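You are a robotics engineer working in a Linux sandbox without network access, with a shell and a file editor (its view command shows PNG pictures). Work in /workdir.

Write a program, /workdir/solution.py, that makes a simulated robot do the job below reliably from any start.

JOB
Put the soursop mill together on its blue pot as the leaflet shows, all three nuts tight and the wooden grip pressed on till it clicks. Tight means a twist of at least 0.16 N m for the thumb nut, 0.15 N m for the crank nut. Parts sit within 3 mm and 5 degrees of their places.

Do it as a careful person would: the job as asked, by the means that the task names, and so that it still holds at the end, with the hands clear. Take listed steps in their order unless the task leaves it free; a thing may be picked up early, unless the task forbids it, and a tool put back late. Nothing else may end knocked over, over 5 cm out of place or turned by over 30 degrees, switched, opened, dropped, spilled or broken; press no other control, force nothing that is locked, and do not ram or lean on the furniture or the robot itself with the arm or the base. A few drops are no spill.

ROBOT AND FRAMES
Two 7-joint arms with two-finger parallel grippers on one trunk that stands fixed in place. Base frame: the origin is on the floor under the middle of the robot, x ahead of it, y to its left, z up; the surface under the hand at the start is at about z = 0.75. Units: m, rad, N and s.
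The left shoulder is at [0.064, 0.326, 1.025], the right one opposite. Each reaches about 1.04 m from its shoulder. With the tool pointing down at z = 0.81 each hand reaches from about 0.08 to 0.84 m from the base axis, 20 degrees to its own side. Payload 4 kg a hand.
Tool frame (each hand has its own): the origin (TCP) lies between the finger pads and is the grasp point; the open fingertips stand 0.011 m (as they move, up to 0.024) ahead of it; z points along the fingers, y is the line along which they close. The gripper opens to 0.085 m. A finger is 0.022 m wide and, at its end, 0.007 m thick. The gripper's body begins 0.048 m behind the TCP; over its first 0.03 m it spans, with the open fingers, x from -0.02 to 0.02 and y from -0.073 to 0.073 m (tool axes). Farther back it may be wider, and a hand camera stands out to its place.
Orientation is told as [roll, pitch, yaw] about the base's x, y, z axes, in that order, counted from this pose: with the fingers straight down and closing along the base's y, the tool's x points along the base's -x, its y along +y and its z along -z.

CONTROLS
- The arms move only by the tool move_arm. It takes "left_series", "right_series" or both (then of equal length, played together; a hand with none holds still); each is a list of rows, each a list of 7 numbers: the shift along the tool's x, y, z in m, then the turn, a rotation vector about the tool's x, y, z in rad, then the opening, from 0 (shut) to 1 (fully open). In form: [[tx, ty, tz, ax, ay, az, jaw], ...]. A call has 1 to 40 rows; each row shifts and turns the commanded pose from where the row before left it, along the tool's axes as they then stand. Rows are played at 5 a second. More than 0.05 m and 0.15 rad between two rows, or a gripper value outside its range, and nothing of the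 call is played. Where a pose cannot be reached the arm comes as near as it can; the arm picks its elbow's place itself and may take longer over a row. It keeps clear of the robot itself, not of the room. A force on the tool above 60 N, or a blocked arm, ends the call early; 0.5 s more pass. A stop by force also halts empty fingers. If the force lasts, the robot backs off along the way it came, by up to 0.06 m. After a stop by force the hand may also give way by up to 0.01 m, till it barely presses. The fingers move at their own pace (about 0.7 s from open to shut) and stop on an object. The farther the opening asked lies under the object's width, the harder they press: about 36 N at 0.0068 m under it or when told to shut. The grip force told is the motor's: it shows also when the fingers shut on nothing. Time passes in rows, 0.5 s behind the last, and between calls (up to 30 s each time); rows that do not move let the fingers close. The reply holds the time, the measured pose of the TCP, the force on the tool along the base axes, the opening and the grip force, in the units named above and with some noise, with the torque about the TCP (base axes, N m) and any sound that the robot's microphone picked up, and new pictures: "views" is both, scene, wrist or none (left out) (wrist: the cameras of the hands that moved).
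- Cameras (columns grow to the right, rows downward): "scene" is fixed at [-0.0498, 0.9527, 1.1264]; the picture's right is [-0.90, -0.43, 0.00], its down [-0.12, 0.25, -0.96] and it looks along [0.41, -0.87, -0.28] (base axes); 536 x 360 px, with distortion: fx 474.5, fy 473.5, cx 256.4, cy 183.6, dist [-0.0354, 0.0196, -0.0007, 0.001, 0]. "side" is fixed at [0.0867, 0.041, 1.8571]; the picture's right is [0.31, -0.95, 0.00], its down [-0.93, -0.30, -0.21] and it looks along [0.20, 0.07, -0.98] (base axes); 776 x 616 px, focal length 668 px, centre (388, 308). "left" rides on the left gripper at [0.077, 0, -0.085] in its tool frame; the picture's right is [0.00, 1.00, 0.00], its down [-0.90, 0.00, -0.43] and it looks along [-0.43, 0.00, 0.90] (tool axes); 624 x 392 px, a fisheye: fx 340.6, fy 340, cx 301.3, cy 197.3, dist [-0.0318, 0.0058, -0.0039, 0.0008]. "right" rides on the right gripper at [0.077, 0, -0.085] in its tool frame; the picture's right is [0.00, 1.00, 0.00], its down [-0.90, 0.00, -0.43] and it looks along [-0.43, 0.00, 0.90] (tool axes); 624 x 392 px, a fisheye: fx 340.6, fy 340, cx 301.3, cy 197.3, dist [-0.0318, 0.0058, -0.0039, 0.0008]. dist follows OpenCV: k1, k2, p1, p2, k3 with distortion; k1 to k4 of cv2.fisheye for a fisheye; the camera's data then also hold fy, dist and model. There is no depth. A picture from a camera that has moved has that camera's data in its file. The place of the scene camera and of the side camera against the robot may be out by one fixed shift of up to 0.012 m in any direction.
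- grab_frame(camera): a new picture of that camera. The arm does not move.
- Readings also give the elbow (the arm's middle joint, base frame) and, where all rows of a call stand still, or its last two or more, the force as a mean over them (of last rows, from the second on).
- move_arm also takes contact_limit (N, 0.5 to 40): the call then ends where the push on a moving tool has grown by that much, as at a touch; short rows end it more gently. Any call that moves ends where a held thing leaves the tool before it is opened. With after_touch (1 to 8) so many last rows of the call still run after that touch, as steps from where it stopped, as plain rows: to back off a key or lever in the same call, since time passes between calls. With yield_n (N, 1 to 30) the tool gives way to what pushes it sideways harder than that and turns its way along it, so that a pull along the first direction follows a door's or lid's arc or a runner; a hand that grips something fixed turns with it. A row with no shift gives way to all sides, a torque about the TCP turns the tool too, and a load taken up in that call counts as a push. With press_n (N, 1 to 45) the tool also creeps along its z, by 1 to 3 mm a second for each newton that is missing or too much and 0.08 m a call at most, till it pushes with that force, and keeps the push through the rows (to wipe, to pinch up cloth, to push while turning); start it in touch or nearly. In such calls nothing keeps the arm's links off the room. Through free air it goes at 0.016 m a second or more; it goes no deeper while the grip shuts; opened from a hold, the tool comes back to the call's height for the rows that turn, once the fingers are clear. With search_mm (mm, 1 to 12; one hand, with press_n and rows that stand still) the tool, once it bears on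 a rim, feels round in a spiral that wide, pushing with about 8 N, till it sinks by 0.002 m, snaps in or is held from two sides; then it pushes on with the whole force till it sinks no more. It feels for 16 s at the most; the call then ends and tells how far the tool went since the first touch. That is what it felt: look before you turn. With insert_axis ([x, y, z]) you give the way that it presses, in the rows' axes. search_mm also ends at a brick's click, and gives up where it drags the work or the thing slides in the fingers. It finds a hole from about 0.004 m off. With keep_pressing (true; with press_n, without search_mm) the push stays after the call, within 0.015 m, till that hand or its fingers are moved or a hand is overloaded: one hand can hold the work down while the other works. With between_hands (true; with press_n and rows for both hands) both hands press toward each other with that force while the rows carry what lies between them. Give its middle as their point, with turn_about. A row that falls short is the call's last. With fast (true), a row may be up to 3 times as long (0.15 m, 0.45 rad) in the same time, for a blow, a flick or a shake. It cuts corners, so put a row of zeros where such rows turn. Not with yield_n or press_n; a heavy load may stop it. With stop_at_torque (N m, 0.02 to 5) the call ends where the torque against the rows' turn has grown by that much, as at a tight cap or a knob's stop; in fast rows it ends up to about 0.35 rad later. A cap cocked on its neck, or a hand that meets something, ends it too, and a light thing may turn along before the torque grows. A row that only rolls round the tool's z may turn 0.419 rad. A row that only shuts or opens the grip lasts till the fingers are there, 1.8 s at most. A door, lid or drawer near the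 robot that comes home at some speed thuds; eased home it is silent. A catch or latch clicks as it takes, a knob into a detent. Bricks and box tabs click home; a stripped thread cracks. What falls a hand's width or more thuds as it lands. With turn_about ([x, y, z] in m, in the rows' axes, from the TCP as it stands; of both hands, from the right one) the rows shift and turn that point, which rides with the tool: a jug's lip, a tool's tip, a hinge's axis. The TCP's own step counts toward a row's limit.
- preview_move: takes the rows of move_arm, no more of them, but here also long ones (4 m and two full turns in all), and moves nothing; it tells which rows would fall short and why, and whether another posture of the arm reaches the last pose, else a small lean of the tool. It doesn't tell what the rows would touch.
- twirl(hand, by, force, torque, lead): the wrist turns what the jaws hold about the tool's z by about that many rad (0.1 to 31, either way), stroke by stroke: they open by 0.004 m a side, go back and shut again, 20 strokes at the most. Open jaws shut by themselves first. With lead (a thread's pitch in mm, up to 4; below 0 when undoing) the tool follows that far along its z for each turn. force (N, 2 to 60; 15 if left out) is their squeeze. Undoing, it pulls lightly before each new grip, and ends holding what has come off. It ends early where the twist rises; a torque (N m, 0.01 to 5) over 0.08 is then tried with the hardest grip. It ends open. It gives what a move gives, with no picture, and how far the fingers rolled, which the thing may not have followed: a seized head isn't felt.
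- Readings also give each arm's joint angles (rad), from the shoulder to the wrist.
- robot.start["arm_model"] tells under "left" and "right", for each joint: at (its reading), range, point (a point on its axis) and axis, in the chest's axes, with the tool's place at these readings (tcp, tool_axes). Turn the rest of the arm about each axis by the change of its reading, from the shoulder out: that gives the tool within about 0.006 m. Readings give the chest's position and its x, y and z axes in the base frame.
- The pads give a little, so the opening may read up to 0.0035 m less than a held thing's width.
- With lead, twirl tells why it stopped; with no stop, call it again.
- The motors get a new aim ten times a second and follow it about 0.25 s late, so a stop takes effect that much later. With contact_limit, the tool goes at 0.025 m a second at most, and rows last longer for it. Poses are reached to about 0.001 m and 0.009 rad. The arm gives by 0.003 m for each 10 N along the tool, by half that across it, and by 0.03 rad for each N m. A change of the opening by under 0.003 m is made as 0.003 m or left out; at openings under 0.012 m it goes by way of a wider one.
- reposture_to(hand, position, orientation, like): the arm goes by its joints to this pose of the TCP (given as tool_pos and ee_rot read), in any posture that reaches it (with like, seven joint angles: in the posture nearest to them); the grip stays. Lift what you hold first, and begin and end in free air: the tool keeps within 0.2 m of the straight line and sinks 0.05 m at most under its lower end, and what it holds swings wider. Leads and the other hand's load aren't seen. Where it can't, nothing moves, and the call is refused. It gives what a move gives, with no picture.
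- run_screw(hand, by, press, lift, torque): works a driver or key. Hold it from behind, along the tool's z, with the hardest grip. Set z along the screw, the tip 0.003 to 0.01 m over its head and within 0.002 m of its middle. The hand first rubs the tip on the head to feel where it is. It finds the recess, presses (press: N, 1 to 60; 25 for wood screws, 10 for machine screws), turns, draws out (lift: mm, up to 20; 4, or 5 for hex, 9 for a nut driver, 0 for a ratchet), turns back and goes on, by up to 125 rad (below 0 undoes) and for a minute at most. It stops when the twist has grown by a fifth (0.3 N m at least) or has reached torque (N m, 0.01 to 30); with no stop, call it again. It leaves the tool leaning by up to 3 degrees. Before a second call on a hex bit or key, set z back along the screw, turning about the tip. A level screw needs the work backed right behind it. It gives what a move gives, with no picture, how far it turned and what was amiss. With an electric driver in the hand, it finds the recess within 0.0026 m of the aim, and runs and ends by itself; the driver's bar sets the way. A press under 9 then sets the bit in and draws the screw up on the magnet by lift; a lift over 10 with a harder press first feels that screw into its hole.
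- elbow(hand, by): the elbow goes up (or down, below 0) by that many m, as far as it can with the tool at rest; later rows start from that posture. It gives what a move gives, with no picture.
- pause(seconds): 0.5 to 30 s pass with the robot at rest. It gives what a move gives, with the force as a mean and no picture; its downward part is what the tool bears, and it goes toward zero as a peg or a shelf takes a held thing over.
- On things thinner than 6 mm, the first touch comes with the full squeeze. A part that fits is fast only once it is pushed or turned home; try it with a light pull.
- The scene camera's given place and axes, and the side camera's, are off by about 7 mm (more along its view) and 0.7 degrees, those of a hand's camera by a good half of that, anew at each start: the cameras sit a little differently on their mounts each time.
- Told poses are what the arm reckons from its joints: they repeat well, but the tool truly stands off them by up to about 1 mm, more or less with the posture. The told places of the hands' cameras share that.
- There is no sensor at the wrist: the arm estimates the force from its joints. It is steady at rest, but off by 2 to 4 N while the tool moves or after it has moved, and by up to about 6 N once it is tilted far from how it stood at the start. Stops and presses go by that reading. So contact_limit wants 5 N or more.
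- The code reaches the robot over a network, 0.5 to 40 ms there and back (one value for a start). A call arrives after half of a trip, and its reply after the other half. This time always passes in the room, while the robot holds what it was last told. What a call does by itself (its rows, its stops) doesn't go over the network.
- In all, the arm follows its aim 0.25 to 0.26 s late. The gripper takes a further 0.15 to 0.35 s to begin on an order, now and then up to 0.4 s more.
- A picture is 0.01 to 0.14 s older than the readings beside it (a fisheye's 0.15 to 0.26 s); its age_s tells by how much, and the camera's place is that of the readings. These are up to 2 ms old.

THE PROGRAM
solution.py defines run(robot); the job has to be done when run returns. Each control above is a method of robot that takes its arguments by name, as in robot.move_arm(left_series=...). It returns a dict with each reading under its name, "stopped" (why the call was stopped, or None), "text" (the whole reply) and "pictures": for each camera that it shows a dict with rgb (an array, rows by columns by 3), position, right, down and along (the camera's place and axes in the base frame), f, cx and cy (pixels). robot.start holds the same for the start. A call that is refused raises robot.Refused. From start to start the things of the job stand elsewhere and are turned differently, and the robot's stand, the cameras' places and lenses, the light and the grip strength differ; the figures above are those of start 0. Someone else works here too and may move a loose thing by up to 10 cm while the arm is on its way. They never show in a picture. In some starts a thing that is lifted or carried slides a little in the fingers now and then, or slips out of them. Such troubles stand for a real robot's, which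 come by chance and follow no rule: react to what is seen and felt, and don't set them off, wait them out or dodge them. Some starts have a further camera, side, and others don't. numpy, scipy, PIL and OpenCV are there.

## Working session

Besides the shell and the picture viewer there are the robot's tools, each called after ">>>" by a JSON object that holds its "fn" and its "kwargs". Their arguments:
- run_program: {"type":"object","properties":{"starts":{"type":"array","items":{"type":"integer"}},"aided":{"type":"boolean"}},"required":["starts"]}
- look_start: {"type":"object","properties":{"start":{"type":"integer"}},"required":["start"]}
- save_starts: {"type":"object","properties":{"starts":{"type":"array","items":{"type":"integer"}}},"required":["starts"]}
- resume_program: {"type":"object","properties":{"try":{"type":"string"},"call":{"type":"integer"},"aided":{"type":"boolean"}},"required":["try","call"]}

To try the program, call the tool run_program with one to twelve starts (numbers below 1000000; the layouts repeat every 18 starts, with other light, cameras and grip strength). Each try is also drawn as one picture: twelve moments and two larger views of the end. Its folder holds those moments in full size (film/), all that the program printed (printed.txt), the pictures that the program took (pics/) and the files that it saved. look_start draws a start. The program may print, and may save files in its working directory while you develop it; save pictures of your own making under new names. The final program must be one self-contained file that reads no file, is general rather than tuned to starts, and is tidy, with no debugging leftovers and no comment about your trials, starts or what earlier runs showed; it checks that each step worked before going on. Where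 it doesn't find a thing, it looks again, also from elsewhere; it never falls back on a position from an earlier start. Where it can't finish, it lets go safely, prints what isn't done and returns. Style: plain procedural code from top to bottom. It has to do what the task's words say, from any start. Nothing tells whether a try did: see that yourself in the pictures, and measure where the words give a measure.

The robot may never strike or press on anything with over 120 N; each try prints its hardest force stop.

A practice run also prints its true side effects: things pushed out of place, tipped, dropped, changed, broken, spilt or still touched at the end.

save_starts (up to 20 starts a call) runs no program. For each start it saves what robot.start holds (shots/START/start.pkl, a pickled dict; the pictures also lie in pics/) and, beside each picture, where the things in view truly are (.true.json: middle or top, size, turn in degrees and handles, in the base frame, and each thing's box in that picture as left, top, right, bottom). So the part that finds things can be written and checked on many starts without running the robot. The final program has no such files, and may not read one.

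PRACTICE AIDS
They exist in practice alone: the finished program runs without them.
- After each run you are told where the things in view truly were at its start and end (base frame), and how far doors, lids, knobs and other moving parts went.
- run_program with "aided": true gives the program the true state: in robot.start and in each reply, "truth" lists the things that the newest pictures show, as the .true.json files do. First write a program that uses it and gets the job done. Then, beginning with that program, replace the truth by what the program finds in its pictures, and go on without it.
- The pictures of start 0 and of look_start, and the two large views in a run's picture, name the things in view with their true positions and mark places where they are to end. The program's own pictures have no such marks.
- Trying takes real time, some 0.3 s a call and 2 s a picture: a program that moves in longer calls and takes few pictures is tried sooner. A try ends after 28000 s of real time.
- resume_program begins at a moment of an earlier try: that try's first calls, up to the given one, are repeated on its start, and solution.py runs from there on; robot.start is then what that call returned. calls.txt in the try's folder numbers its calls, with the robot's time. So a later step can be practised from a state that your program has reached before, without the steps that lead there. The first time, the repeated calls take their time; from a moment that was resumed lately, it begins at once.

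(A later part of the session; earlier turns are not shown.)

```bash
cd /workdir && cat src/g_look.py src/h_find.py
```

```text
# ---------------------------------------------------------------- looking

def mask_fingers(view, width):
    """Mark the pixels that the hand's own fingers hide."""
    for points in hand_points(width, 3)[:5].reshape(10, -1, 3):
        pixels = np.round(project(view, apply(view.tool, points))).astype(np.int32)
        cv2.fillConvexPoly(view.usable, cv2.convexHull(pixels), 0)
    view.usable[view.rgb.max(2) == 0] = 0
    view.usable = cv2.erode(view.usable, np.ones((5, 5), np.uint8), borderValue=0)


def without(view, things):
    """The view without the pixels that show these (name, pose)s."""
    covered = np.zeros_like(view.usable)
    for name, T in things:
        part = PARTS[name]
        front = ((apply(inv(T), view.pose[:3, 3]) - part.triangles[:, 0]) * part.normals).sum(1) > 0
        for triangle in np.round(project(view, apply(T, part.triangles[front]))).astype(np.int32):
            cv2.fillConvexPoly(covered, triangle, 1)
    return SimpleNamespace(**{**vars(view), "usable": view.usable * (1 - cv2.dilate(covered, np.ones((5, 5))))})


def painted_out(views, *kept):
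    """The views without the known things, save those named."""
    return [without(view, [thing for thing in S.places.items() if thing[0] not in kept + BOARDS]) for view in views]


def look(hand):
    """A view through the camera of the hand, which has to be at rest."""
    view = make_view(S.robot.grab_frame(camera=hand)["pictures"][hand], tool(hand), S.mount[hand])
    mask_fingers(view, width_of(hand))
    return view


def aimed_at(target, yaw, slant, distance):
    """The tool pose at which the camera looks at the target, at this slant from the vertical."""
    T = down_at((0, 0, 0), yaw) @ pose(turn=(0, CAMERA_SLANT - slant, 0))
    camera = T @ CAMERA
    return shifted(T, target - camera[:3, 2] * distance - camera[:3, 3])


def look_at(hand, target, viewpoints, distance):
    """Views of the target from as near each (yaw, slant) as the arm and the room allow."""
    changes = sorted(((a, b, c) for a in (0, 0.35, -0.35, 0.7, -0.7) for b in (0, 0.2, -0.2, 0.4, -0.4)
                      for c in (0, 0.025, 0.05, 0.09)), key=lambda x: abs(x[0]) + 1.5 * abs(x[1]) + 9 * x[2])
    views = []
    for yaw, slant in viewpoints:
        for turn, lean, farther in changes:
            T = aimed_at(target, yaw + turn, slant + lean, distance + farther)
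            if way_is_clear(hand, [T], 0.015) and travel(hand, T):
                views.append(look(hand))
                break
    return views


def circle(hand, target, distance):
    """Views from three sides with the hand upright over the target, so that the camera's errors cancel."""
    park(other(hand))
    if not S.held[hand] and S.opening[hand] < 0.07:
        set_opening(hand, OPEN)
    yaws = np.pi + np.array([-1.5, 0, 1.5]) * np.sign(tool(hand)[1, 0] or 1) * -1
    return look_at(hand, target, [(yaw, CAMERA_SLANT) for yaw in yaws], distance)


def survey(hand, again=0):
    """Views of the hand's half of the table from above; each time again, from other places."""
    park(other(hand))
    side, views = 1 if hand == "left" else -1, []
    for x, y in ((0.36, 0.36), (0.58, 0.36), (0.58, 0.18), (0.56, 0.0), (0.36, 0.12)):
        target = [x, 0.05 + side * y, TABLE] + heading(2.4 * again) * [0.02, 0.06, 0] * (again > 0)
        if travel(hand, aimed_at(target, np.pi, 0.15, 0.39)):
            views.append(look(hand))
    return views


def calibrate(hand, overviews):
    """Measure how the camera sits on the hand, by the pot's rim; returns whether the views agree."""
    park(other(hand))
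    tour = np.radians([(90, 5), (90, 40), (180, 30), (270, 40), (270, 5)])
    views = look_at(hand, apply(S.places["pot"], UP * 0.068), tour, 0.2)
    S.places["pot"], S.mount[hand] = fit_mount(hand, S.places["pot"], views)
    for view in overviews:
        view.pose = view.tool @ CAMERA @ S.mount[hand]
    agreeing = [view for view in overviews if match("rim", S.places["pot"], [view], spread=3) > 0.3]
    S.places["pot"], S.mount[hand] = fit_mount(hand, S.places["pot"], views + agreeing)
    for view in overviews:
        view.pose = view.tool @ CAMERA @ S.mount[hand]
    return len(views) >= 3 and min(match("rim", S.places["pot"], [view]) for view in views) > 0.35


# ---------------------------------------------------------------- how a part lies

WAYS = {  # degrees: the tilts at which a part rests on a flat top, others at which it may be found, and its spins
    "left board": ([0], [], range(-32, 33, 4)), "right board": ([0], [], range(-32, 33, 4)),
    "leaflet": ([0], [], range(-24, 25, 2)), "hopper": ([0], [], range(0, 180, 6)),
    "sieve": ([0], [10, 20], [0]), "rotor": ([0], [15, 30, 45, 105], range(0, 180, 15)),
    "spring": ([0, 90], [], [0]), "bush": ([0, 90], [15, 30, 45, 65], [0]), "bar": ([0], [], range(0, 180, 5)),
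    "first thumb nut": ([0, 180], [25, 45, 65, 90, 135], [0]), "second thumb nut": ([0, 180], [25, 45, 65, 90, 135], [0]),
    "crank": ([0, 90], [18, 36, 165], range(0, 360, 12)), "crank nut": ([0], [25, 45, 65, 90, 140, 170], [0, 30]),
    "grip": ([0, 85], [68, 102], [0]),
}


def lying_poses(name, lean):
    """Poses in which the part may lie on the plane z = 0 at this tilt, with its middle over the origin."""
    part, poses = PARTS[name], []
    for way in np.linspace(0, 2 * np.pi, max(1, round(24 * np.sin(lean))), endpoint=False):
        for spin in np.radians(WAYS[name][2]):
            T = pose(turn=heading(way) * lean) @ pose(turn=UP * spin)
            height = apply(T, part.cloud)[:, 2]
            if name != "crank" or np.ptp(height) < 0.045:
                poses.append(shifted(T, -apply(T, part.middle) * [1, 1, 0] - UP * min(0, height.min())))
    return poses


def edge_field(view, blur):
    """The view's edge directions, spread over the pixels near them."""
    field = cv2.GaussianBlur(view.edges * view.usable[..., None], (0, 0), blur)
    return field / (np.hypot(field[..., :1], field[..., 1:]) + np.float32(0.5 / blur + 0.1))


def best_shifted(part, poses, views, step, reach, heights, keep):
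    """The few of the poses that suit the views best, each shifted to where it suits them best."""
    side = np.arange(-round(reach / step), round(reach / step) + 1) * step
    shifts = np.stack(np.meshgrid(side, side, heights), -1).reshape(-1, 3)
    middle = apply(poses[0], part.middle)
    fields = [edge_field(view, max(0.8, 0.8 * step * view.focal[0] / np.linalg.norm(middle - view.pose[:3, 3])))
              for view in views]
    moves = [project(view, middle + shifts) - project(view, middle) for view in views]
    found = []
    for T in poses:
        scores = []
        for view, field, move in zip(views, fields, moves):
            index, weights = contour(part, T, view, 48)
            pixels, n = pixels_and_normals(view, apply(T, part.points[index]), part.tangents[index] @ T[:3, :3].T)
            wanted = np.c_[n[:, 0] ** 2 - n[:, 1] ** 2, 2 * n[:, 0] * n[:, 1]] * (weights / (weights.sum() + 0.1))[:, None]
            scores.append(sample(field, pixels + move[:, None]).reshape(len(move), -1) @ wanted.ravel())
        scores = np.sqrt(np.maximum(scores, 0) + 0.05).sum(0)
        found.append((scores.max(), shifted(T, shifts[scores.argmax()])))
    return [T for _, T in sorted(found, key=lambda x: -x[0])[:keep]]


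def misfit(name, T):
    """How far the part at T would float over all that could bear it, or be sunk in the table or a board."""
    points = apply(T, PARTS[name].cloud)
    height = (points[:, 2] - floor_under(points, -0.003)).min()
    if height < 0.003:
        return -height
    return min(height, cKDTree(points).query(obstacles(name), distance_upper_bound=0.02)[0].min())


def merit(name, T, views):
    """How well the pose suits every one of the views, and what the part lies on."""
    scores = [match(name, T, [view]) for view in views]
    return (match(name, T, views) + np.mean(np.sqrt(scores)) ** 2) / 2 - 15 * max(0, misfit(name, T) - 0.003)


def scan(name, views, point, reach, levels=(TABLE, BOARD, RAILS)):
    """(merit, pose) of the part's likeliest pose with its middle near the point, at or a little over a level."""
    part, (resting, leaning, _) = PARTS[name], WAYS[name]
    step = float(np.clip(part.radius / 12, 0.0015, 0.008))
    spread = max(1.5, 1.2 * step * max(view.focal[0] / np.linalg.norm(point - view.pose[:3, 3]) for view in views))

    def fitted(poses, tipping, bonus=0.0):
        slack = [0.01, 0.01, 0.0003 + tipping / 30, tipping, tipping, 0.3]
        poses = [fit(name, T, views, slack, np.geomspace(spread, 1, 7)) for T in poses]
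        return max(((merit(name, T, views) + bonus, T) for T in poses), key=lambda x: x[0])

    found = []
    for lean in resting + leaning:
        poses = [shifted(T, [point[0], point[1], levels[0]]) for T in lying_poses(name, np.radians(lean))]
        if lean in leaning:
            found.append(fitted(best_shifted(part, poses, views, step, reach, np.arange(0, 0.013, 0.004), 3), 0.3))
        for level in levels * (lean in resting):
            found.append(fitted(best_shifted(part, poses, views, step, reach, [level - levels[0]], 2), 0.002, 0.05))
    best = max(found, key=lambda x: x[0])
    if leaning:
        middle, tips = apply(best[1], part.middle), np.radians(np.arange(-18, 19, 6))
        poses = [turned(best[1], best[1][:3, :3] @ [a, b, 0], middle) for a in tips for b in tips]
        found.append(fitted(best_shifted(part, poses, views, step / 2, 2.5 * step, step * np.arange(-2.5, 2.6, 0.5), 4), 0.3))
    return max(found, key=lambda x: x[0])


def recognise(name, views, point, reach):
    """As scan, but of less merit where the other kind of brass part suits the views better."""
    score, T = scan(name, views, point, reach)
    rival = {"bush": "first thumb nut", "first thumb nut": "bush", "second thumb nut": "bush"}.get(name)
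    if rival and score > 0.3 and rival not in S.mounted and (name == "bush" or rival not in S.places):
        score -= 2 * max(0, scan(rival, views, apply(T, PARTS[name].middle), 0.005)[0] - score)
    if len(WAYS[name][2]) == 1:
        T = spun(T, azimuth(T[2, :2]))
    return score, T


# ---------------------------------------------------------------- where the parts are

CELL = 0.002
GRID = np.stack(np.meshgrid(np.arange(0.2, 0.92, CELL), np.arange(-0.8, 0.7, CELL), indexing="ij"), -1)


def cells_at(z):
    return np.dstack([GRID, np.full(GRID.shape[:2], z)])


def ramp(value, low, high):
    return np.clip((value - low) / (high - low), 0, 1)


def tones(rgb):
    """Logarithms of red over green, of green over blue, and of brightness."""
    r, g, b = np.log(rgb + 8).transpose(2, 0, 1)
    return np.dstack([r - g, g - b, np.maximum(np.maximum(r, g), b)])


def likeness(view, look_of):
    """For each pixel, how much it has this look (0 to 1). Colours are judged against the table's wood."""
    tone = tones(view.smooth)
    pixels = project(view, cells_at(TABLE)[65:300:4, 150:690:4])
    table = sample(tone, pixels[in_sight(view, pixels)])
    warm = table[(table[:, 0] > 0.12) & (table[:, 0] < 0.45)]
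    red, yellow, light = (tone - (np.median(warm, axis=0) if len(warm) > 20 else [0.24, 0.32, 5.0])).transpose(2, 0, 1)
    grey = ramp(-red, 0.04, 0.14) * ramp(-yellow, 0.0, 0.12)
    slope = np.sqrt(sum(cv2.Sobel(tone, cv2.CV_32F, *order, scale=1 / 8) ** 2 for order in ((1, 0), (0, 1))) @ np.ones(3, np.float32))
    shade = cv2.medianBlur(np.uint8(np.clip(light * 80 + 150, 0, 255)), 31) / 80 - 150 / 80 - light
    alone = ramp(-cv2.blur(grey, (41, 41)), -0.55, -0.3)
    return {"busy": ramp(slope, 0.015, 0.06),
            "metal": ramp(slope, 0.015, 0.06) * cv2.dilate(grey, np.ones((3, 3))),
            "pale": grey * ramp(light, -0.3, -0.05) * ramp(red, -0.5, -0.35),
            "dark": grey * ramp(-light, 0.2, 0.6),
            "steel": grey * np.maximum(ramp(shade, 0.0, 0.3), alone) * ramp(cv2.blur(slope, (3, 3)), 0.02, 0.08),
            "navy": ramp(-yellow, 0.2, 0.4) * ramp(-light, 0.1, 0.5),
            "blue": ramp(-yellow, 0.45, 0.6) * ramp(-red, 0.35, 0.5),
            "red": ramp(red, 0.4, 0.7),
            "brown": ramp(red - 0.3 * yellow, 0.04, 0.12) * ramp(-red, -0.45, -0.3),
            "brass": ramp(yellow - 1.5 * red, 0.12, 0.35) * ramp(yellow, -0.15, 0.05)}[look_of]


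def seen_from_above(views, images, z):
    """The mean of the images, redrawn on the level plane at height z, and how well each cell of it is seen."""
    total, weight = 0, 0
    for view, image in zip(views, images):
        pixels, rays = project(view, cells_at(z)), cells_at(z) - view.pose[:3, 3]
        good = in_sight(view, pixels) * ramp(-unit(rays)[..., 2], 0.5, 0.85)
        total, weight = total + sample(image, pixels) * good, weight + good
    return (total / (weight + 1e-6)).astype(np.float32), np.minimum(weight * 3, 1).astype(np.float32)


def off_board_edges(z):
    cells = cells_at(z).reshape(-1, 3)
    return (floor_under(cells, -0.006) == floor_under(cells, 0.008)).reshape(GRID.shape[:2])


def find_table(views):
    """The cells of the table's top before the leaflet. The wall stands at its right edge."""
    busy, seen = seen_from_above(views, [likeness(view, "busy") for view in views], TABLE)
    x, y = GRID[..., 0], GRID[..., 1]
    middle = S.places["right board"][:2, 3]
    edges = []
    for axis, span in enumerate((np.abs(y - middle[1] - 0.35) < 0.5, np.abs(x - middle[0] - 0.05) < 0.2)):
        weight = seen * span * off_board_edges(TABLE)
        line, share = GRID[..., axis].mean(1 - axis), (busy * weight).sum(1 - axis) / (weight.sum(1 - axis) + 10)
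        edges.append(max(line[(share > 0.6) & (line < middle[axis] - 0.13)], default=middle[axis] - 0.2))
    S.wall = edges[1] - 0.008
    return ((x > edges[0] + 0.004) & (y > edges[1] + 0.004) & (y < edges[1] + 1.23)
            & (apply(inv(S.places["leaflet"]), cells_at(TABLE))[..., 0] < -0.105))


def contrast(value, seen, outline):
    """For each cell, by how much the value is greater inside an outline laid on it than just around that."""
    means = []
    for kernel in (outline <= 0, (outline > 0) & (outline < 0.012)):
        total, weight = (cv2.filter2D(image, -1, kernel / kernel.sum(), borderType=0) for image in (value * seen, seen))
        means.append(total / (0.5 + 0.5 * weight))
    return cv2.GaussianBlur(means[0] - 0.7 * means[1], (0, 0), 1)


SIGNS = {  # a thing's look, the height at which that shows, and where: half sides of an oblong, radii from and to around it
    "pot": ("navy", 0.818, 0, 0, 0.073, 0.081), "leaflet": ("pale", TABLE, 0.012, 0.21, 0, 0),
    "left board": ("pale", BOARD, 0.154, 0.134, 0, 0), "right board": ("pale", BOARD, 0.154, 0.134, 0, 0),
    "hopper": ("metal", 0.8235, 0, 0, 0.075, 0.085), "sieve": ("metal", 0.761, 0, 0, 0, 0.046),
    "rotor": ("red", 0.768, 0, 0, 0, 0.045), "bar": ("blue", 0.772, 0.1, 0.012, 0, 0),
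    "grip": ("brown", 0.771, 0, 0, 0, 0.016), "crank nut": ("dark", 0.769, 0, 0, 0, 0.013),
    "bush": ("brass", 0.763, 0, 0, 0, 0.011), "first thumb nut": ("brass", 0.769, 0, 0, 0, 0.012),
    "second thumb nut": ("brass", 0.769, 0, 0, 0, 0.012), "spring": ("steel", 0.767, 0, 0, 0, 0.009),
    "crank": ("metal", 0.768, 0.028, 0, 0, 0.017),
}


def likely_spots(name, views, where):
    """(likelihood, pose on the table)s, the likeliest first, at which the views show something with the thing's look."""
    look_of, z, a, b, inner, outer = SIGNS[name]
    value, seen = seen_from_above(views, [likeness(view, look_of) for view in views], z)
    if look_of == "metal":
        seen *= off_board_edges(z)
    if look_of in ("metal", "steel"):
        big = obstacles(name, *(set(PARTS) - {"pot", "hopper", "rotor", "bar"}))
        seen *= (cKDTree(big[:, :2]).query(GRID, distance_upper_bound=0.008)[0] > 1) * ndimage.binary_erosion(where, iterations=4)
    size = np.hypot(a, b) + outer
    x, y = (np.indices([2 * round(size / CELL) + 15] * 2) - round(size / CELL) - 7) * CELL
    yaws = np.radians([spin for spin in WAYS[name][2] if spin < 180] if a else [0])
    away = [np.hypot(np.maximum(abs(x * c + y * s) - a, 0), np.maximum(abs(y * c - x * s) - b, 0)) for c, s, _ in map(heading, yaws)]
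    scores = np.array([contrast(value, seen, np.maximum(inner - d, d - outer)) for d in away]) * where
    score = scores.max(0)
    peaks = (score == ndimage.maximum_filter(score, int(max(size, 0.02) / CELL) | 1)) & (score > max(0.02, 0.5 * score.max()))
    return [(score[i, j] / score.max(), pose([*GRID[i, j], TABLE], UP * yaws[scores[:, i, j].argmax()]))
            for i, j in sorted(np.argwhere(peaks), key=lambda ij: -score[tuple(ij)])]


def best_views(views, point, count=3):
    """The views that show the point best."""
    def quality(view):
        ring = point + 0.02 * np.array([heading(a) for a in range(6)] + [np.zeros(3)])
        return in_sight(view, project(view, ring)).mean() / np.linalg.norm(point - view.pose[:3, 3]) ** 2

    return [view for view in sorted(views, key=quality, reverse=True)[:count] if quality(view) > 0]


def middle_of(name):
    return apply(S.places[name], PARTS[name].middle)


def take_stock(views):
    """Find each loose part that is not known, or no longer where it was."""
    held = [thing[0] for thing in S.held.values() if thing]
    loose = [name for name in SIGNS if name in SEATS and name not in S.mounted + held]
    for name in loose:
        if name in S.places and match(name, S.places[name], best_views(views, middle_of(name)), spread=2) < 0.3:
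            del S.places[name]
    for name in (name for name in loose if name not in S.places):
        unexplained, best = painted_out(views), 0.0
        for likely, spot in likely_spots(name, unexplained, S.table)[:5]:
            point = apply(spot, UP * (SIGNS[name][1] - TABLE))
            own_side = (point[1] > S.places["pot"][1, 3]) == (SEATS[name][0] == "left")
            near, bonus = best_views(unexplained, point), 0.5 * likely * (name != "bush") + 0.35 * own_side
            if near and best < bonus + 0.55 and not any(n == name and np.hypot(*(point - p)[:2]) < 0.02 for n, p in S.wrong):
                score, T = recognise(name, near, point, 0.008 + 0.4 * min(PARTS[name].radius, 0.05))
                if score > 0.25 and score + bonus > best:
                    best, S.places[name] = score + bonus, T


def find_fittings(views):
    """Find the boards, the leaflet and the table's edges; returns whether they were seen."""
    x, y = (GRID - S.places["pot"][:2, 3]).transpose(2, 0, 1)
    for name, where in zip((*BOARDS, "leaflet"), (y > 0.15, y < -0.15, (x > 0.09) & (np.abs(y) < 0.25))):
        spots = likely_spots(name, views, where & (x < 0.1 + 0.3 * (name == "leaflet")))
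        if not spots:
            return False
        S.places[name] = spots[0][1] @ pose([0.085, 0, 0]) if name == "leaflet" else fit(
            name, spots[0][1], views, [0.01, 0.01, 1e-4, 1e-4, 1e-4, 0.1], (6, 5, 4, 3, 2, 1.5, 1))
    S.places["stands"] = S.places["right board"]
    S.table = find_table(painted_out(views))
    return all(match(name, S.places[name], best_views(views, middle_of(name))) > 0.2 for name in BOARDS)


def look_round():
    """Find the pot, set the cameras right by it, and find everything else."""
    for again in range(3):
        overviews = {hand: survey(hand, again) for hand in HANDS}
        views = overviews["left"] + overviews["right"]
        spots = likely_spots("pot", views, (np.abs(GRID - [0.53, 0.03]) < [0.25, 0.35]).all(2))
        if spots:
            S.places["pot"] = spots[0][1]
            if all(calibrate(hand, overviews[hand]) for hand in HANDS[::-1]) and find_fittings(views):
                return take_stock(views)
    raise Trouble("the pot and the boards were not made out")


def locate(hand, name):
    """Measure from close by how a loose part and its neighbours lie; search the table if it is not there."""
    for again in range(4):
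        if name in S.places:
            point, distance = middle_of(name), 0.14 + 0.9 * PARTS[name].radius
            views = circle(hand, point, distance)
            if len(views) < 2:
                views += circle(other(hand), point, distance)
            score, T = recognise(name, painted_out(views, name), point, 0.012) if views else (0, None)
            if score > 0.33:
                S.places[name] = T
                for near in neighbours(name, 0.05):
                    if match(near, S.places[near], painted_out(views, near)) < 0.4:
                        score, T = recognise(near, painted_out(views, near), middle_of(near), 0.008)
                        S.places[near] = T if score > 0.4 else S.places[near]
                return
            del S.places[name]
            S.wrong.append((name, point))
        take_stock(survey(other(hand), again) + survey(hand, again))
    S.wrong.clear()
    raise Trouble(f"the {name} was not found")


def neighbours(name, within):
    """The loose parts that lie within this distance of a part, the nearest first."""
    own = cKDTree(apply(S.places[name], PARTS[name].cloud))
    distance = {near: own.query(apply(T, PARTS[near].cloud))[0].min() for near, T in S.places.items()
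                if near in SEATS and near not in S.mounted and near != name}
    return [near for near in sorted(distance, key=distance.get) if distance[near] < within]
```

```bash
cd /workdir && cat src/i_grasp.py src/j_steps.py
```

```text
# ---------------------------------------------------------------- taking and letting go

def grasps(width, z, depths, x=0.0, spins=range(0, 360, 15), leans=(0, 15, 30, 45, 60), radius=0.0, slant=0.0, cost=0.0):
    """Ways to close the fingers on a point of a part (mm, degrees), with the tips a depth beyond it."""
    found = []
    for spin in np.radians(spins):
        point = pose([x * MM, 0, z * MM], UP * spin) @ pose([0, radius * MM, 0], [-np.radians(slant), 0, 0]) @ DOWN
        for lean in np.radians(sorted({*leans, *-np.array(leans)})):
            for depth in depths:
                G = point @ pose(turn=(0, lean, 0)) @ pose(UP * (depth * MM - reach_of_tips(width * MM)))
                found.append(SimpleNamespace(pose=G, width=width * MM, lean=abs(lean),
                                             cost=cost + 2 * abs(lean) + 0.1 * (depths[0] - depth)))
    return found


GRASPS = {
    "hopper": grasps(3.5, 55, [10], leans=[0], radius=74.5, slant=26.8),
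    "sieve": grasps(16, 12, [6.5, 3], leans=[0, 15]),
    "rotor": grasps(10, 70, [12], leans=[0, 15, 30, 45]),
    "spring": grasps(17.8, 11, [4, 1.5, -0.5]),
    "bush": grasps(22.4, 4.5, [3, 1.5, -1]),
    "bar": grasps(23.7, 3, [2.5], spins=[0, 180], leans=[0, 15]),
    "first thumb nut": grasps(25, 10.7, [5.5, 3.5, 1]),
    "crank": grasps(20.8, 6, [4.5, 2, 0], x=10, spins=[0, 180], leans=[0, 15, 30])
    + grasps(8, 23, [2, 0.5], x=PIN / MM, spins=[90, 270], leans=[45, 60], cost=1),
    "crank nut": grasps(28.6, 9, [5, 3, 1]),
    "grip": grasps(26.8, 30, [8, 5]),
}
GRASPS["second thumb nut"] = GRASPS["first thumb nut"]


def backed(T, by):
    return T @ pose(-UP * by)


def opening_for(name, T, grasp, points):
    """The widest opening, up to 10 mm a side, at which the fingers fit round the part at T, or None."""
    goal = T @ grasp.pose
    if goal[2, 2] > -0.45 or clearance(goal, grasp.width, np.zeros((1, 3))) < 1.0 * MM:
        return None
    own = apply(T, PARTS[name].cloud)
    for room in (0.02, 0.013, 0.008):
        width = min(grasp.width + room, OPEN)
        if all(clearance(backed(goal, by), width, points) > 1.0 * MM
               and distance_to_hand(backed(goal, by), width, np.r_[own, points]) > 2 * MM for by in (0, 0.02, 0.04, 0.07)):
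            if distance_to_hand(goal, grasp.width, points) > 2 * MM:
                return width
    return None


def best_goal(hand, name, grasp, width, goals, rise):
    """Of the (cost, pose) goals for a held part, the one that the hand reaches best; None if there is none."""
    points, best = obstacles(name), None
    for cost, goal in sorted(goals, key=lambda g: g[0] + 0.3 * abs(wrap(azimuth((g[1] @ inv(grasp))[:3, 0])))):
        T = goal @ inv(grasp)
        if best and best[0] < cost + 0.3 * abs(wrap(azimuth(T[:3, 0]))) + 0.3:
            break
        if min(clearance(shifted(T, UP * up), width + 0.008, points) for up in (0, 0.02, 0.05)) < 1.5 * MM:
            continue
        high = posture(hand, shifted(T, UP * rise))
        if high and follow(hand, high[1], T) is not None:
            cost += 0.3 * abs(wrap(azimuth(T[:3, 0]))) + high[0]
            if best is None or cost < best[0]:
                best = (cost, goal)


def plan_pick(hand, name, goals, rise, most_lean):
    """(grasp, opening) by which the hand can take the part and also bring it to one of the goals, or None."""
    T, points, best = S.places[name], obstacles(name), None

    def cost_of(grasp):
        goal = T @ grasp.pose
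        return grasp.cost + 0.5 * (np.pi - tilt(goal)) + 0.15 * abs(wrap(azimuth(goal[:3, 0])))

    for grasp in sorted(GRASPS[name], key=cost_of):
        if best and best[0] <= cost_of(grasp) + 0.1:
            break
        opening = grasp.lean <= most_lean and opening_for(name, T, grasp, points)
        high = opening and posture(hand, backed(T @ grasp.pose, 0.06))
        if not high or follow(hand, high[1], T @ grasp.pose) is None:
            continue
        cost = cost_of(grasp) + 0.5 * high[0] + 40 * (grasp.width + 0.02 - opening)
        if (best is None or cost < best[0]) and best_goal(hand, name, inv(grasp.pose), grasp.width, goals, rise) is not None:
            best = (cost, grasp, opening)
    return best and best[1:]


def free_places(hand, name):
    """(cost, pose)s at which the part can be stood upright with room around it, within easy reach of the hand."""
    part, points = PARTS[name], obstacles(name)
    inner = ndimage.distance_transform_edt(S.table)[::8, ::8] * CELL > part.radius + 0.03
    cells = cells_at(TABLE)[::8, ::8][inner]
    room = cKDTree(points[points[:, 2] < 0.95, :2]).query(cells[:, :2])[0] - part.radius
    cells[:, 2] = floor_under(cells, part.radius + 0.008)
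    costs = (2 * np.linalg.norm(cells - middle_of(name), axis=1) - 10 * np.minimum(room, 0.07)
             + 3 * np.linalg.norm(cells[:, :2] - [0.48, 0.75 * HOME[hand][1, 3]], axis=1))
    costs[(room < 0.02) | (cells[:, 2] != floor_under(cells, -part.radius - 0.008))] = np.inf
    places = []
    while len(places) < 60 and np.isfinite(costs).any():
        best = costs.argmin()
        places += [(costs[best], pose(cells[best], UP * spin) @ pose(-part.middle * [1, 1, 0])) for spin in np.arange(12) * np.pi / 6]
        costs[np.linalg.norm(cells - cells[best], axis=1) < 0.07] = np.inf
    return places


def holding(hand):
    """Make sure that the part is still between the fingers."""
    if width_of(hand) < S.pinch[hand] - 0.002 - 0.1 * S.pinch[hand] or width_of(hand) < 0.001:
        raise Trouble(f"the {S.held[hand][0]} slipped out of the fingers")


def inspect(hand, views):
    """Measure how the held part sits in the fingers, and go by that if it has slid."""
    holding(hand)
    name, grasp = S.held[hand]
    own = [SimpleNamespace(**{**vars(view), "pose": inv(view.tool) @ view.pose}) for view in views]
    seen = fit(name, grasp, own, [0.003, 0.0003, 0.003, 0.01, 0.1, 0.01], (8, 6, 4, 3, 2, 1.5, 1, 1), about=inv(grasp)[:3, 3])
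    slide = np.linalg.norm(apply(seen, PARTS[name].cloud) - apply(grasp, PARTS[name].cloud), axis=1).max()
    if slide > 0.002 and match(name, seen, own) > match(name, grasp, own) + 0.08:
        S.held[hand] = (name, seen)


def take(hand, name, grasp, opening):
    """Close the fingers on the part and lift it."""
    park(other(hand))
    set_opening(hand, opening)
    T = S.places[name]
    goal = T @ grasp.pose
    back = next((by for by in (0.04, 0.055, 0.07) if way_is_clear(hand, [backed(goal, by)])), 0.085)
    go(hand, backed(goal, back))
    views = painted_out([look(hand)], name)
    seen = fit(name, T, views, [0.004, 0.004, 0.0002, 0.003, 0.003, 0.01], (6, 4, 3, 2, 1.5, 1))
    if gap(seen, T) > 0.003 or match(name, seen, views) < 0.2:
        raise Trouble(f"the {name} is no longer where it was")
    glide(hand, backed(goal, 0.022))
    if move(hand, goal, 0.004, contact_limit=8) and gap(tool(hand), goal) > 0.0015:
        raise Trouble(f"the fingers met something at the {name}")
    S.pinch[hand] = set_opening(hand, 0)
    if abs(S.pinch[hand] - grasp.width) > min(3 * MM, 0.7 * grasp.width):
        raise Trouble(f"the fingers missed the {name}")
    held = inv(tool(hand)) @ S.places.pop(name)
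    S.held[hand] = (name, shifted(held, [0, inv(grasp.pose)[1, 3] - held[1, 3], 0]))
    below = obstacles()
    below = below[np.linalg.norm(below[:, :2] - T[:2, 3], axis=1) < PARTS[name].radius]
    move(hand, shifted(goal, UP * 0.01), 0.005)
    glide(hand, shifted(goal, UP * max(0.05, below[:, 2].max(initial=0) - T[2, 3] + 0.02)), 0.02)
    inspect(hand, [look(hand)])


def lower(hand, goal, step=0.0015, limit=6):
    """Bring the held part down until it bears; returns how far above the goal that is."""
    grasp = S.held[hand][1]
    move(hand, shifted(goal, -UP * 0.002) @ inv(grasp), step, contact_limit=limit)
    holding(hand)
    return (tool(hand) @ grasp)[2, 3] - goal[2, 3]


def let_go(hand, back=0.05):
    name, grasp = S.held[hand]
    S.places[name], S.held[hand] = tool(hand) @ grasp, None
    set_opening(hand, max(width_of(hand), S.pinch[hand]) + 0.01)
    move(hand, backed(S.aim[hand], 0.01), 0.005)
    glide(hand, backed(S.aim[hand], back - 0.01), 0.02)


def set_down(hand, places):
    """Stand the held part upright at one of the free places."""
    name, grasp = S.held[hand]
    goal = best_goal(hand, name, grasp, width_of(hand), places, 0.05)
    if goal is None:
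        raise Trouble(f"no place to set the {name} down")
    go(hand, shifted(goal, UP * 0.05) @ inv(grasp))
    glide(hand, shifted(goal, UP * 0.012) @ inv(grasp), 0.02)
    if lower(hand, shifted(goal, -UP * 0.003), 0.002) > 0.009:
        glide(hand, shifted(goal, UP * 0.05) @ inv(grasp), 0.02)
        return set_down(hand, [place for place in places if gap(place[1], goal) > 0.04])
    let_go(hand)
    S.places[name] = goal


def rearrange(hand, name):
    """Stand the part where the hand can take it well, or else move a neighbour that is in the way."""
    for thing in [name] + neighbours(name, 0.04):
        places = free_places(hand, thing)
        for carrier in (hand, other(hand)):
            plan = plan_pick(carrier, thing, places, 0.05, np.pi / 2)
            if plan:
                take(carrier, thing, *plan)
                return set_down(carrier, places)
    raise Trouble(f"there is no way to take the {name}")


def fetch(hand, name, goals, rise):
    """Take the part so that the hand is upright when the part is. A tipped one is stood up first."""
    for _ in range(4):
        locate(hand, name)
        upright = tilt(S.places[name]) < np.radians({"sieve": 25, "rotor": 50, "crank": 12}.get(name, 8))
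        if upright and name not in ("sieve", "rotor", "crank"):
            S.places[name] = levelled(S.places[name])
        plan = upright and plan_pick(hand, name, goals, rise, 0)
        if plan:
            return take(hand, name, *plan)
        rearrange(hand, name)
    raise Trouble(f"the {name} could not be taken upright")


# ---------------------------------------------------------------- the steps of the leaflet

SNUG, TIGHT = 0.1, 0.28
THREAD = 0.0062  # how far over its seat a nut comes to rest on the start of its thread


def seat_of(name):
    """The pose at which the part is to sit, going by what is known of the mill."""
    hand, parent, offset = SEATS[name]
    seat = pose(apply(S.places[parent], np.array(offset) * MM), UP * azimuth(S.places[parent][:3, 0]))
    if name == "hopper":
        return pose(seat[:3, 3], UP * (azimuth(seat[:3, 3] - forward(hand, S.arms[hand]["at"])[1][1]) + np.pi / 2))
    return pose(seat[:3, 3], S.places["hopper"][:3, :3]) if name == "rotor" else seat


def ways_to_sit(name):
    """(cost, pose)s: the seat, turned in each way that comes to the same. The crank is to point at the left hand."""
    seat = seat_of(name)
    count = 2 if name in ("hopper", "rotor", "bar", "crank") else 24
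    ways = [spun(seat, angle) for angle in np.arange(count) * 2 * np.pi / count]
    return [(0.0, T) for T in ways if name != "crank" or T[1, 0] > 0]


def rise_for(name):
    """How high over its seat the part is clear of the mill, with room to see what lies beneath."""
    seat, points = seat_of(name), obstacles(name)
    beneath = np.linalg.norm(points[:, :2] - seat[:2, 3], axis=1) < PARTS[name].radius + 0.02
    return max(points[beneath, 2].max() - seat[2, 3] + 0.023, {"sieve": 0.085, "rotor": 0.08}.get(name, 0))


def screens(*left_out):
    return [(PARTS[name], S.places[name]) for name in S.mounted if name not in left_out]


def follow_mill(views):
    """Measure where the mill stands now; returns whether the views show it near its known place."""
    base, sight = ("hopper", "hopper") if S.mounted else ("pot", "rim")
    T = fit(sight, S.places[base], views, [0.005, 0.005, 0.0002, 0.001, 0.001, 0.05 if S.mounted else 0.001],
            (12, 10, 8, 6, 5, 4, 3, 2, 1.5, 1), screens(base))
    if match(sight, T, views, screens(base)) < 0.2:
        return False
    change = T @ inv(S.places[base])
    for name in ["pot"] + S.mounted:
        S.places[name] = change @ S.places[name]
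    return True


def find_mill(hand):
    """Look for the mill from high above, after it has been moved."""
    base = "hopper" if S.mounted else "pot"
    old = S.places[base]
    views = look_at(hand, old[:3, 3], [(yaw, 0.3) for yaw in (2.2, np.pi, 4.1)], 0.36)
    if S.held[hand]:
        views = [without(view, [(S.held[hand][0], view.tool @ S.held[hand][1])]) for view in views]
    if not views:
        raise Trouble("the mill cannot be seen")
    starts = [T for x in (-0.08, 0, 0.08) for y in (-0.08, 0, 0.08)
              for T in best_shifted(PARTS[base], [shifted(spun(old, a), [x, y, 0]) for a in np.radians(range(-40, 41, 8))],
                                    views, 0.006, 0.042, [0], 1)]
    T = max((fit(base, T, views, [0.01, 0.01, 1e-4, 1e-4, 1e-4, 0.1], (6, 4, 3, 2, 1.5, 1)) for T in starts),
            key=lambda T: match(base, T, views))
    if match(base, T, views) < 0.2:
        raise Trouble("the mill was not found")
    for name in ["pot"] + S.mounted:
        S.places[name] = T @ inv(old) @ S.places[name]


def measure_seat(name, views):
    """Fit the very thing that the part is to go onto; returns the seat."""
    if name == "rotor":
        S.places["sieve"] = fit("sieve", S.places["sieve"], views, [0.002, 0.002, 0.0003, 0.002, 0.002, 0.001],
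                                screens=screens("sieve"))
    if name == "crank":
        S.places["rotor"] = fit("rotor", S.places["rotor"], views, [0.001, 0.001, 0.0003, 0.01, 0.01, 0.2],
                                (10, 8, 6, 4, 3, 2, 1.5, 1), screens("rotor"))
    if name in ("spring", "bush", "bar", "crank"):
        S.places["rotor"] = fit("shaft", S.places["rotor"], views, [0.001, 0.001, 0.0003, 0.02, 0.02, 0.01],
                                (6, 4, 3, 2, 1.5, 1, 1), screens("rotor"), about=UP * 0.015)
    if name == "bar":
        S.places["hopper"] = fit("ears", S.places["hopper"], views, [0.001, 0.001, 0.0003, 0.001, 0.001, 0.02], screens=screens())
    if name in ("crank nut", "grip"):
        S.places["crank"] = fit("crank", S.places["crank"], views, [0.001, 0.001, 0.001, 0.02, 0.05, 0.2],
                                (10, 8, 6, 4, 3, 2, 1.5, 1), screens("crank"), about=(0, 0, 0))
    if "thumb nut" in name:
        return fit("stud", seat_of(name), views, [0.0015, 0.0015, 0.0002, 0.001, 0.001, 0.001])
    return seat_of(name)


def hover(hand, goal, rise):
    """Views past the held part onto its seat, ending right over that."""
    name, views = S.held[hand][0], []
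    first = np.sign(wrap(azimuth(tool(hand)[:3, 0]) - azimuth((goal @ inv(S.held[hand][1]))[:3, 0])) or 1)
    for side in (0,) if name == "hopper" else (first, -first, 0):
        for turn in (1.5, 1.1, 0.7):
            T = turned(shifted(goal, UP * rise) @ inv(S.held[hand][1]), UP * side * turn, goal[:3, 3])
            if name == "bar":
                T = T @ pose([0, 0.04 * side, 0])
            if side == 0:
                go(hand, T)
            elif not (way_is_clear(hand, [T]) and travel(hand, T)):
                continue
            views.append(look(hand))
            break
    inspect(hand, views[-1:])
    return [without(view, [(name, view.tool @ S.held[hand][1])]) for view in views]


def thread_on(hand, start, goal, allowed_short, lever=None):
    """Lower the held part from start to the goal. Where it catches, lift it a little and try beside that spot."""
    grasp = S.held[hand][1]
    glide(hand, start @ inv(grasp), 0.02)
    short = lower(hand, goal, 0.002 if gap(start, goal) > 0.04 else 0.0012)
    for count in range(1, 16):
        if short < allowed_short:
            return
        aside = heading(2.4 * count) * (0.5 + 0.12 * count) * MM
        twist = UP * (count % 3 - 1) * (count > 3) * 0.0008 / lever if lever else UP * 0
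        share = min((short + 0.004) / (start[2, 3] - goal[2, 3]), 1.0)
        over, under = (turned(shifted(T, aside), twist, T[:3, 3])
                       for T in (shifted(goal, share * (start[:3, 3] - goal[:3, 3])), goal))
        move(hand, shifted(S.aim[hand], UP * 0.004))
        glide(hand, over @ inv(grasp))
        short = lower(hand, under)
    if short >= allowed_short:
        raise Trouble(f"the {S.held[hand][0]} does not go down onto its seat")


def bring(name):
    """Fetch the part and lower it as far as it goes by its own weight; returns its seat."""
    hand = SEATS[name][0]
    rise = rise_for(name)
    fetch(hand, name, ways_to_sit(name), rise)
    for again in range(3):
        goal = best_goal(hand, name, S.held[hand][1], width_of(hand), ways_to_sit(name), rise)
        if goal is None or again == 2:
            raise Trouble(f"the {name} cannot be brought over its seat")
        spin = azimuth((inv(seat_of(name)) @ goal)[:3, 0])
        views = hover(hand, goal, rise)
        if follow_mill(views):
            break
        find_mill(hand)
    goal = spun(levelled(measure_seat(name, views)), spin)
    start = shifted(goal, UP * {"hopper": 0.03, "sieve": 0.02, "rotor": 0.017, "grip": 0.022}.get(name, 0.014))
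    if name in ("spring", "bush", "bar", "crank"):
        start = pose(apply(S.places["rotor"], UP * 0.105), goal[:3, :3])
    if name == "bar":
        midway = pose(apply(S.places["rotor"], UP * 0.077), goal[:3, :3])
        thread_on(hand, start, midway, 0.001)
        start = shifted(goal, UP * 0.0195)
    allowed_short = {"hopper": 0.008, "sieve": 0.005, "grip": 0.0175}.get(name, THREAD + 0.0022 if "nut" in name else 0.003)
    thread_on(hand, start, goal, allowed_short, {"bar": STUD, "crank": 0.01}.get(name))
    return goal


def sits(hand, name, seat, views):
    """Whether the views show the part on its seat. If not, it is kept as the loose part that it is seen to be."""
    follow_mill(views)
    hiding = screens(name)
    slack = [0.002, 0.002, 0.002, 0.04, 0.08 if name == "crank" else 0.04, 0.03]
    T = fit(name, seat, views, slack, (8, 6, 4, 3, 2, 1.5, 1, 1), hiding, about=(0, 0, 0))
    S.places[name] = T
    return (match(name, T, views, hiding) > 0.18 and gap(T, seat) < 0.004
            and tilt(T) < np.radians(12 if name == "crank" else 6))


def twirl(hand, by, torque):
    """Turn the nut between the fingers; returns how far, and whether its twist rose to the torque."""
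    reply = note(S.robot.twirl(hand=hand, by=by, lead=1.0, torque=torque))
    lose_aim(hand)
    S.opening[hand] = width_of(hand)
    return reply["fingers rolled"], bool(reply["stopped"])


def screw_down(hand, name, seat):
    """Run the held nut down its thread and tighten it."""
    grasp = S.held[hand][1]
    nut, above = (tool(hand) @ grasp)[:3, 3], -(inv(grasp)[2, 3])
    S.held[hand] = None
    if np.linalg.norm(grasp[:2, 3]) > 0.0015 or tilt(grasp) < np.pi - 0.04:
        set_opening(hand, width_of(hand) + 0.012)
        above = -GRASPS[name][0].pose[2, 3]
        glide(hand, levelled(pose(nut - UP * above, tool(hand)[:3, :3]) @ DOWN) @ DOWN, 0.004)
    height, seated = nut[2], False
    for by, torque in [(15, SNUG)] * 7 + [(0.4, TIGHT)] * 5:
        if torque == SNUG and seated:
            continue
        rolled, stopped = twirl(hand, by, torque)
        height = max(height - rolled / (2 * np.pi) * MM, nut[2] - THREAD - 0.001)
        glide(hand, levelled(pose([*tool(hand)[:2, 3], height - above], tool(hand)[:3, :3]) @ DOWN) @ DOWN)
        if stopped and torque == TIGHT:
            S.places[name] = pose([*tool(hand)[:2, 3], seat[2, 3]])
            return
        seated = seated or stopped
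    raise Trouble(f"the {name} does not come tight")


def fence_crank(hand):
    """Set the fingers loosely round the crank's pin, so that the rotor cannot turn, with the crank along the bar."""
    crank, options = S.places["crank"], []
    set_opening(hand, 0.03)
    points = obstacles("crank")
    askew = wrap(azimuth(S.places["bar"][:3, 0]) - azimuth(crank[:3, 0]), np.pi)
    pin = apply(crank, [PIN, 0, 0.024])
    for grasp in grasps(8, 0, [4], leans=[55, 65]):
        T = pose(pin, levelled(crank)[:3, :3]) @ grasp.pose
        inward = -unit(T[:2, 2]) @ crank[:2, 0]
        before = inward > 0.8 and clearance(T, 0.03, points) > 0.004 and posture(hand, backed(T, 0.07))
        if before and way_is_clear(hand, [backed(T, 0.07)]) and follow(hand, before[1], T) is not None:
            options.append((before[0] - 3 * inward - grasp.lean + 2 * T[2, 0], T))
    if not options:
        raise Trouble("the crank cannot be held")
    T = min(options, key=lambda option: option[0])[1]
    go(hand, backed(T, 0.07))
    glide(hand, backed(T, 0.02))
    if move(hand, T, 0.004, contact_limit=8) and gap(tool(hand), T) > 0.003:
        raise Trouble("the fingers met something at the crank")
    set_opening(hand, 0.012)
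    play(hand, [turned(T, UP * angle, crank[:3, 3]) for angle in np.linspace(0, askew + 0.03, 8)[1:]])
    S.places["crank"] = turned(crank, UP * askew, crank[:3, 3])
    S.places["rotor"] = turned(S.places["rotor"], UP * askew, crank[:3, 3])


def clicked():
    return "click" in S.now["text"]


def press_home(hand, seat):
    """Press the held grip down until it clicks."""
    goal = shifted(seat, -UP * 0.016) @ inv(S.held[hand][1])
    for limit in (15, 28, 40):
        move(hand, goal, 0.002, contact_limit=limit)
        if clicked():
            return True
    return False


def mount(name):
    hand = SEATS[name][0]
    seat = bring(name)
    if name == "crank nut":
        fence_crank(other(hand))
    if "nut" in name:
        screw_down(hand, name, seat)
        glide(hand, backed(S.aim[hand], 0.045), 0.02)
        seat = S.places[name]
    else:
        if name == "grip" and not press_home(hand, seat):
            raise Trouble("the grip did not click")
        let_go(hand)
    if name == "crank nut":
        set_opening(other(hand), 0.03)
        glide(other(hand), backed(S.aim[other(hand)], 0.07), 0.02)
    if name == "hopper":
        S.places[name] = seat
    views = circle(hand, apply(seat, PARTS[name].middle * UP), 0.15 + 0.7 * PARTS[name].radius)
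    if not sits(hand, name, seat, views):
        raise Trouble(f"the {name} does not sit as it should")
    S.mounted.append(name)


def withdraw():
    """Bring both hands into free air, and set down what they still hold."""
    for hand in HANDS:
        rest()
        lose_aim(hand)
        if S.held[hand] and width_of(hand) < max(0.9 * S.pinch[hand] - 0.002, 0.001):
            name, grasp = S.held[hand]
            S.held[hand] = None
            S.places.pop(name, None)
        if S.held[hand]:
            name = S.held[hand][0]
            move(hand, shifted(S.aim[hand], UP * np.clip(0.95 - (tool(hand) @ S.held[hand][1])[2, 3], 0, 0.12)), 0.01)
            S.places[name] = tool(hand) @ S.held[hand][1]
            places = free_places(hand, name)
            del S.places[name]
            set_down(hand, places)
        elif not way_is_clear(hand, [tool(hand)]):
            set_opening(hand, width_of(hand) + 0.01)
            move(hand, backed(S.aim[hand], 0.06), 0.01)


def run(robot):
    begin(robot)
    try:
        look_round()
        for name in SEATS:
            for attempt in range(5):
                try:
                    mount(name)
                    break
                except Trouble as trouble:
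                    print(f"{name}: {trouble}")
                    withdraw()
            else:
                raise Trouble(f"the {name} could not be mounted")
        print("The mill is together.")
    except Trouble as trouble:
        print(f"Stopped, as {trouble}. Not done: {', '.join(name for name in SEATS if name not in S.mounted)}.")
    for hand in HANDS:
        travel(hand, HOME[hand])
```

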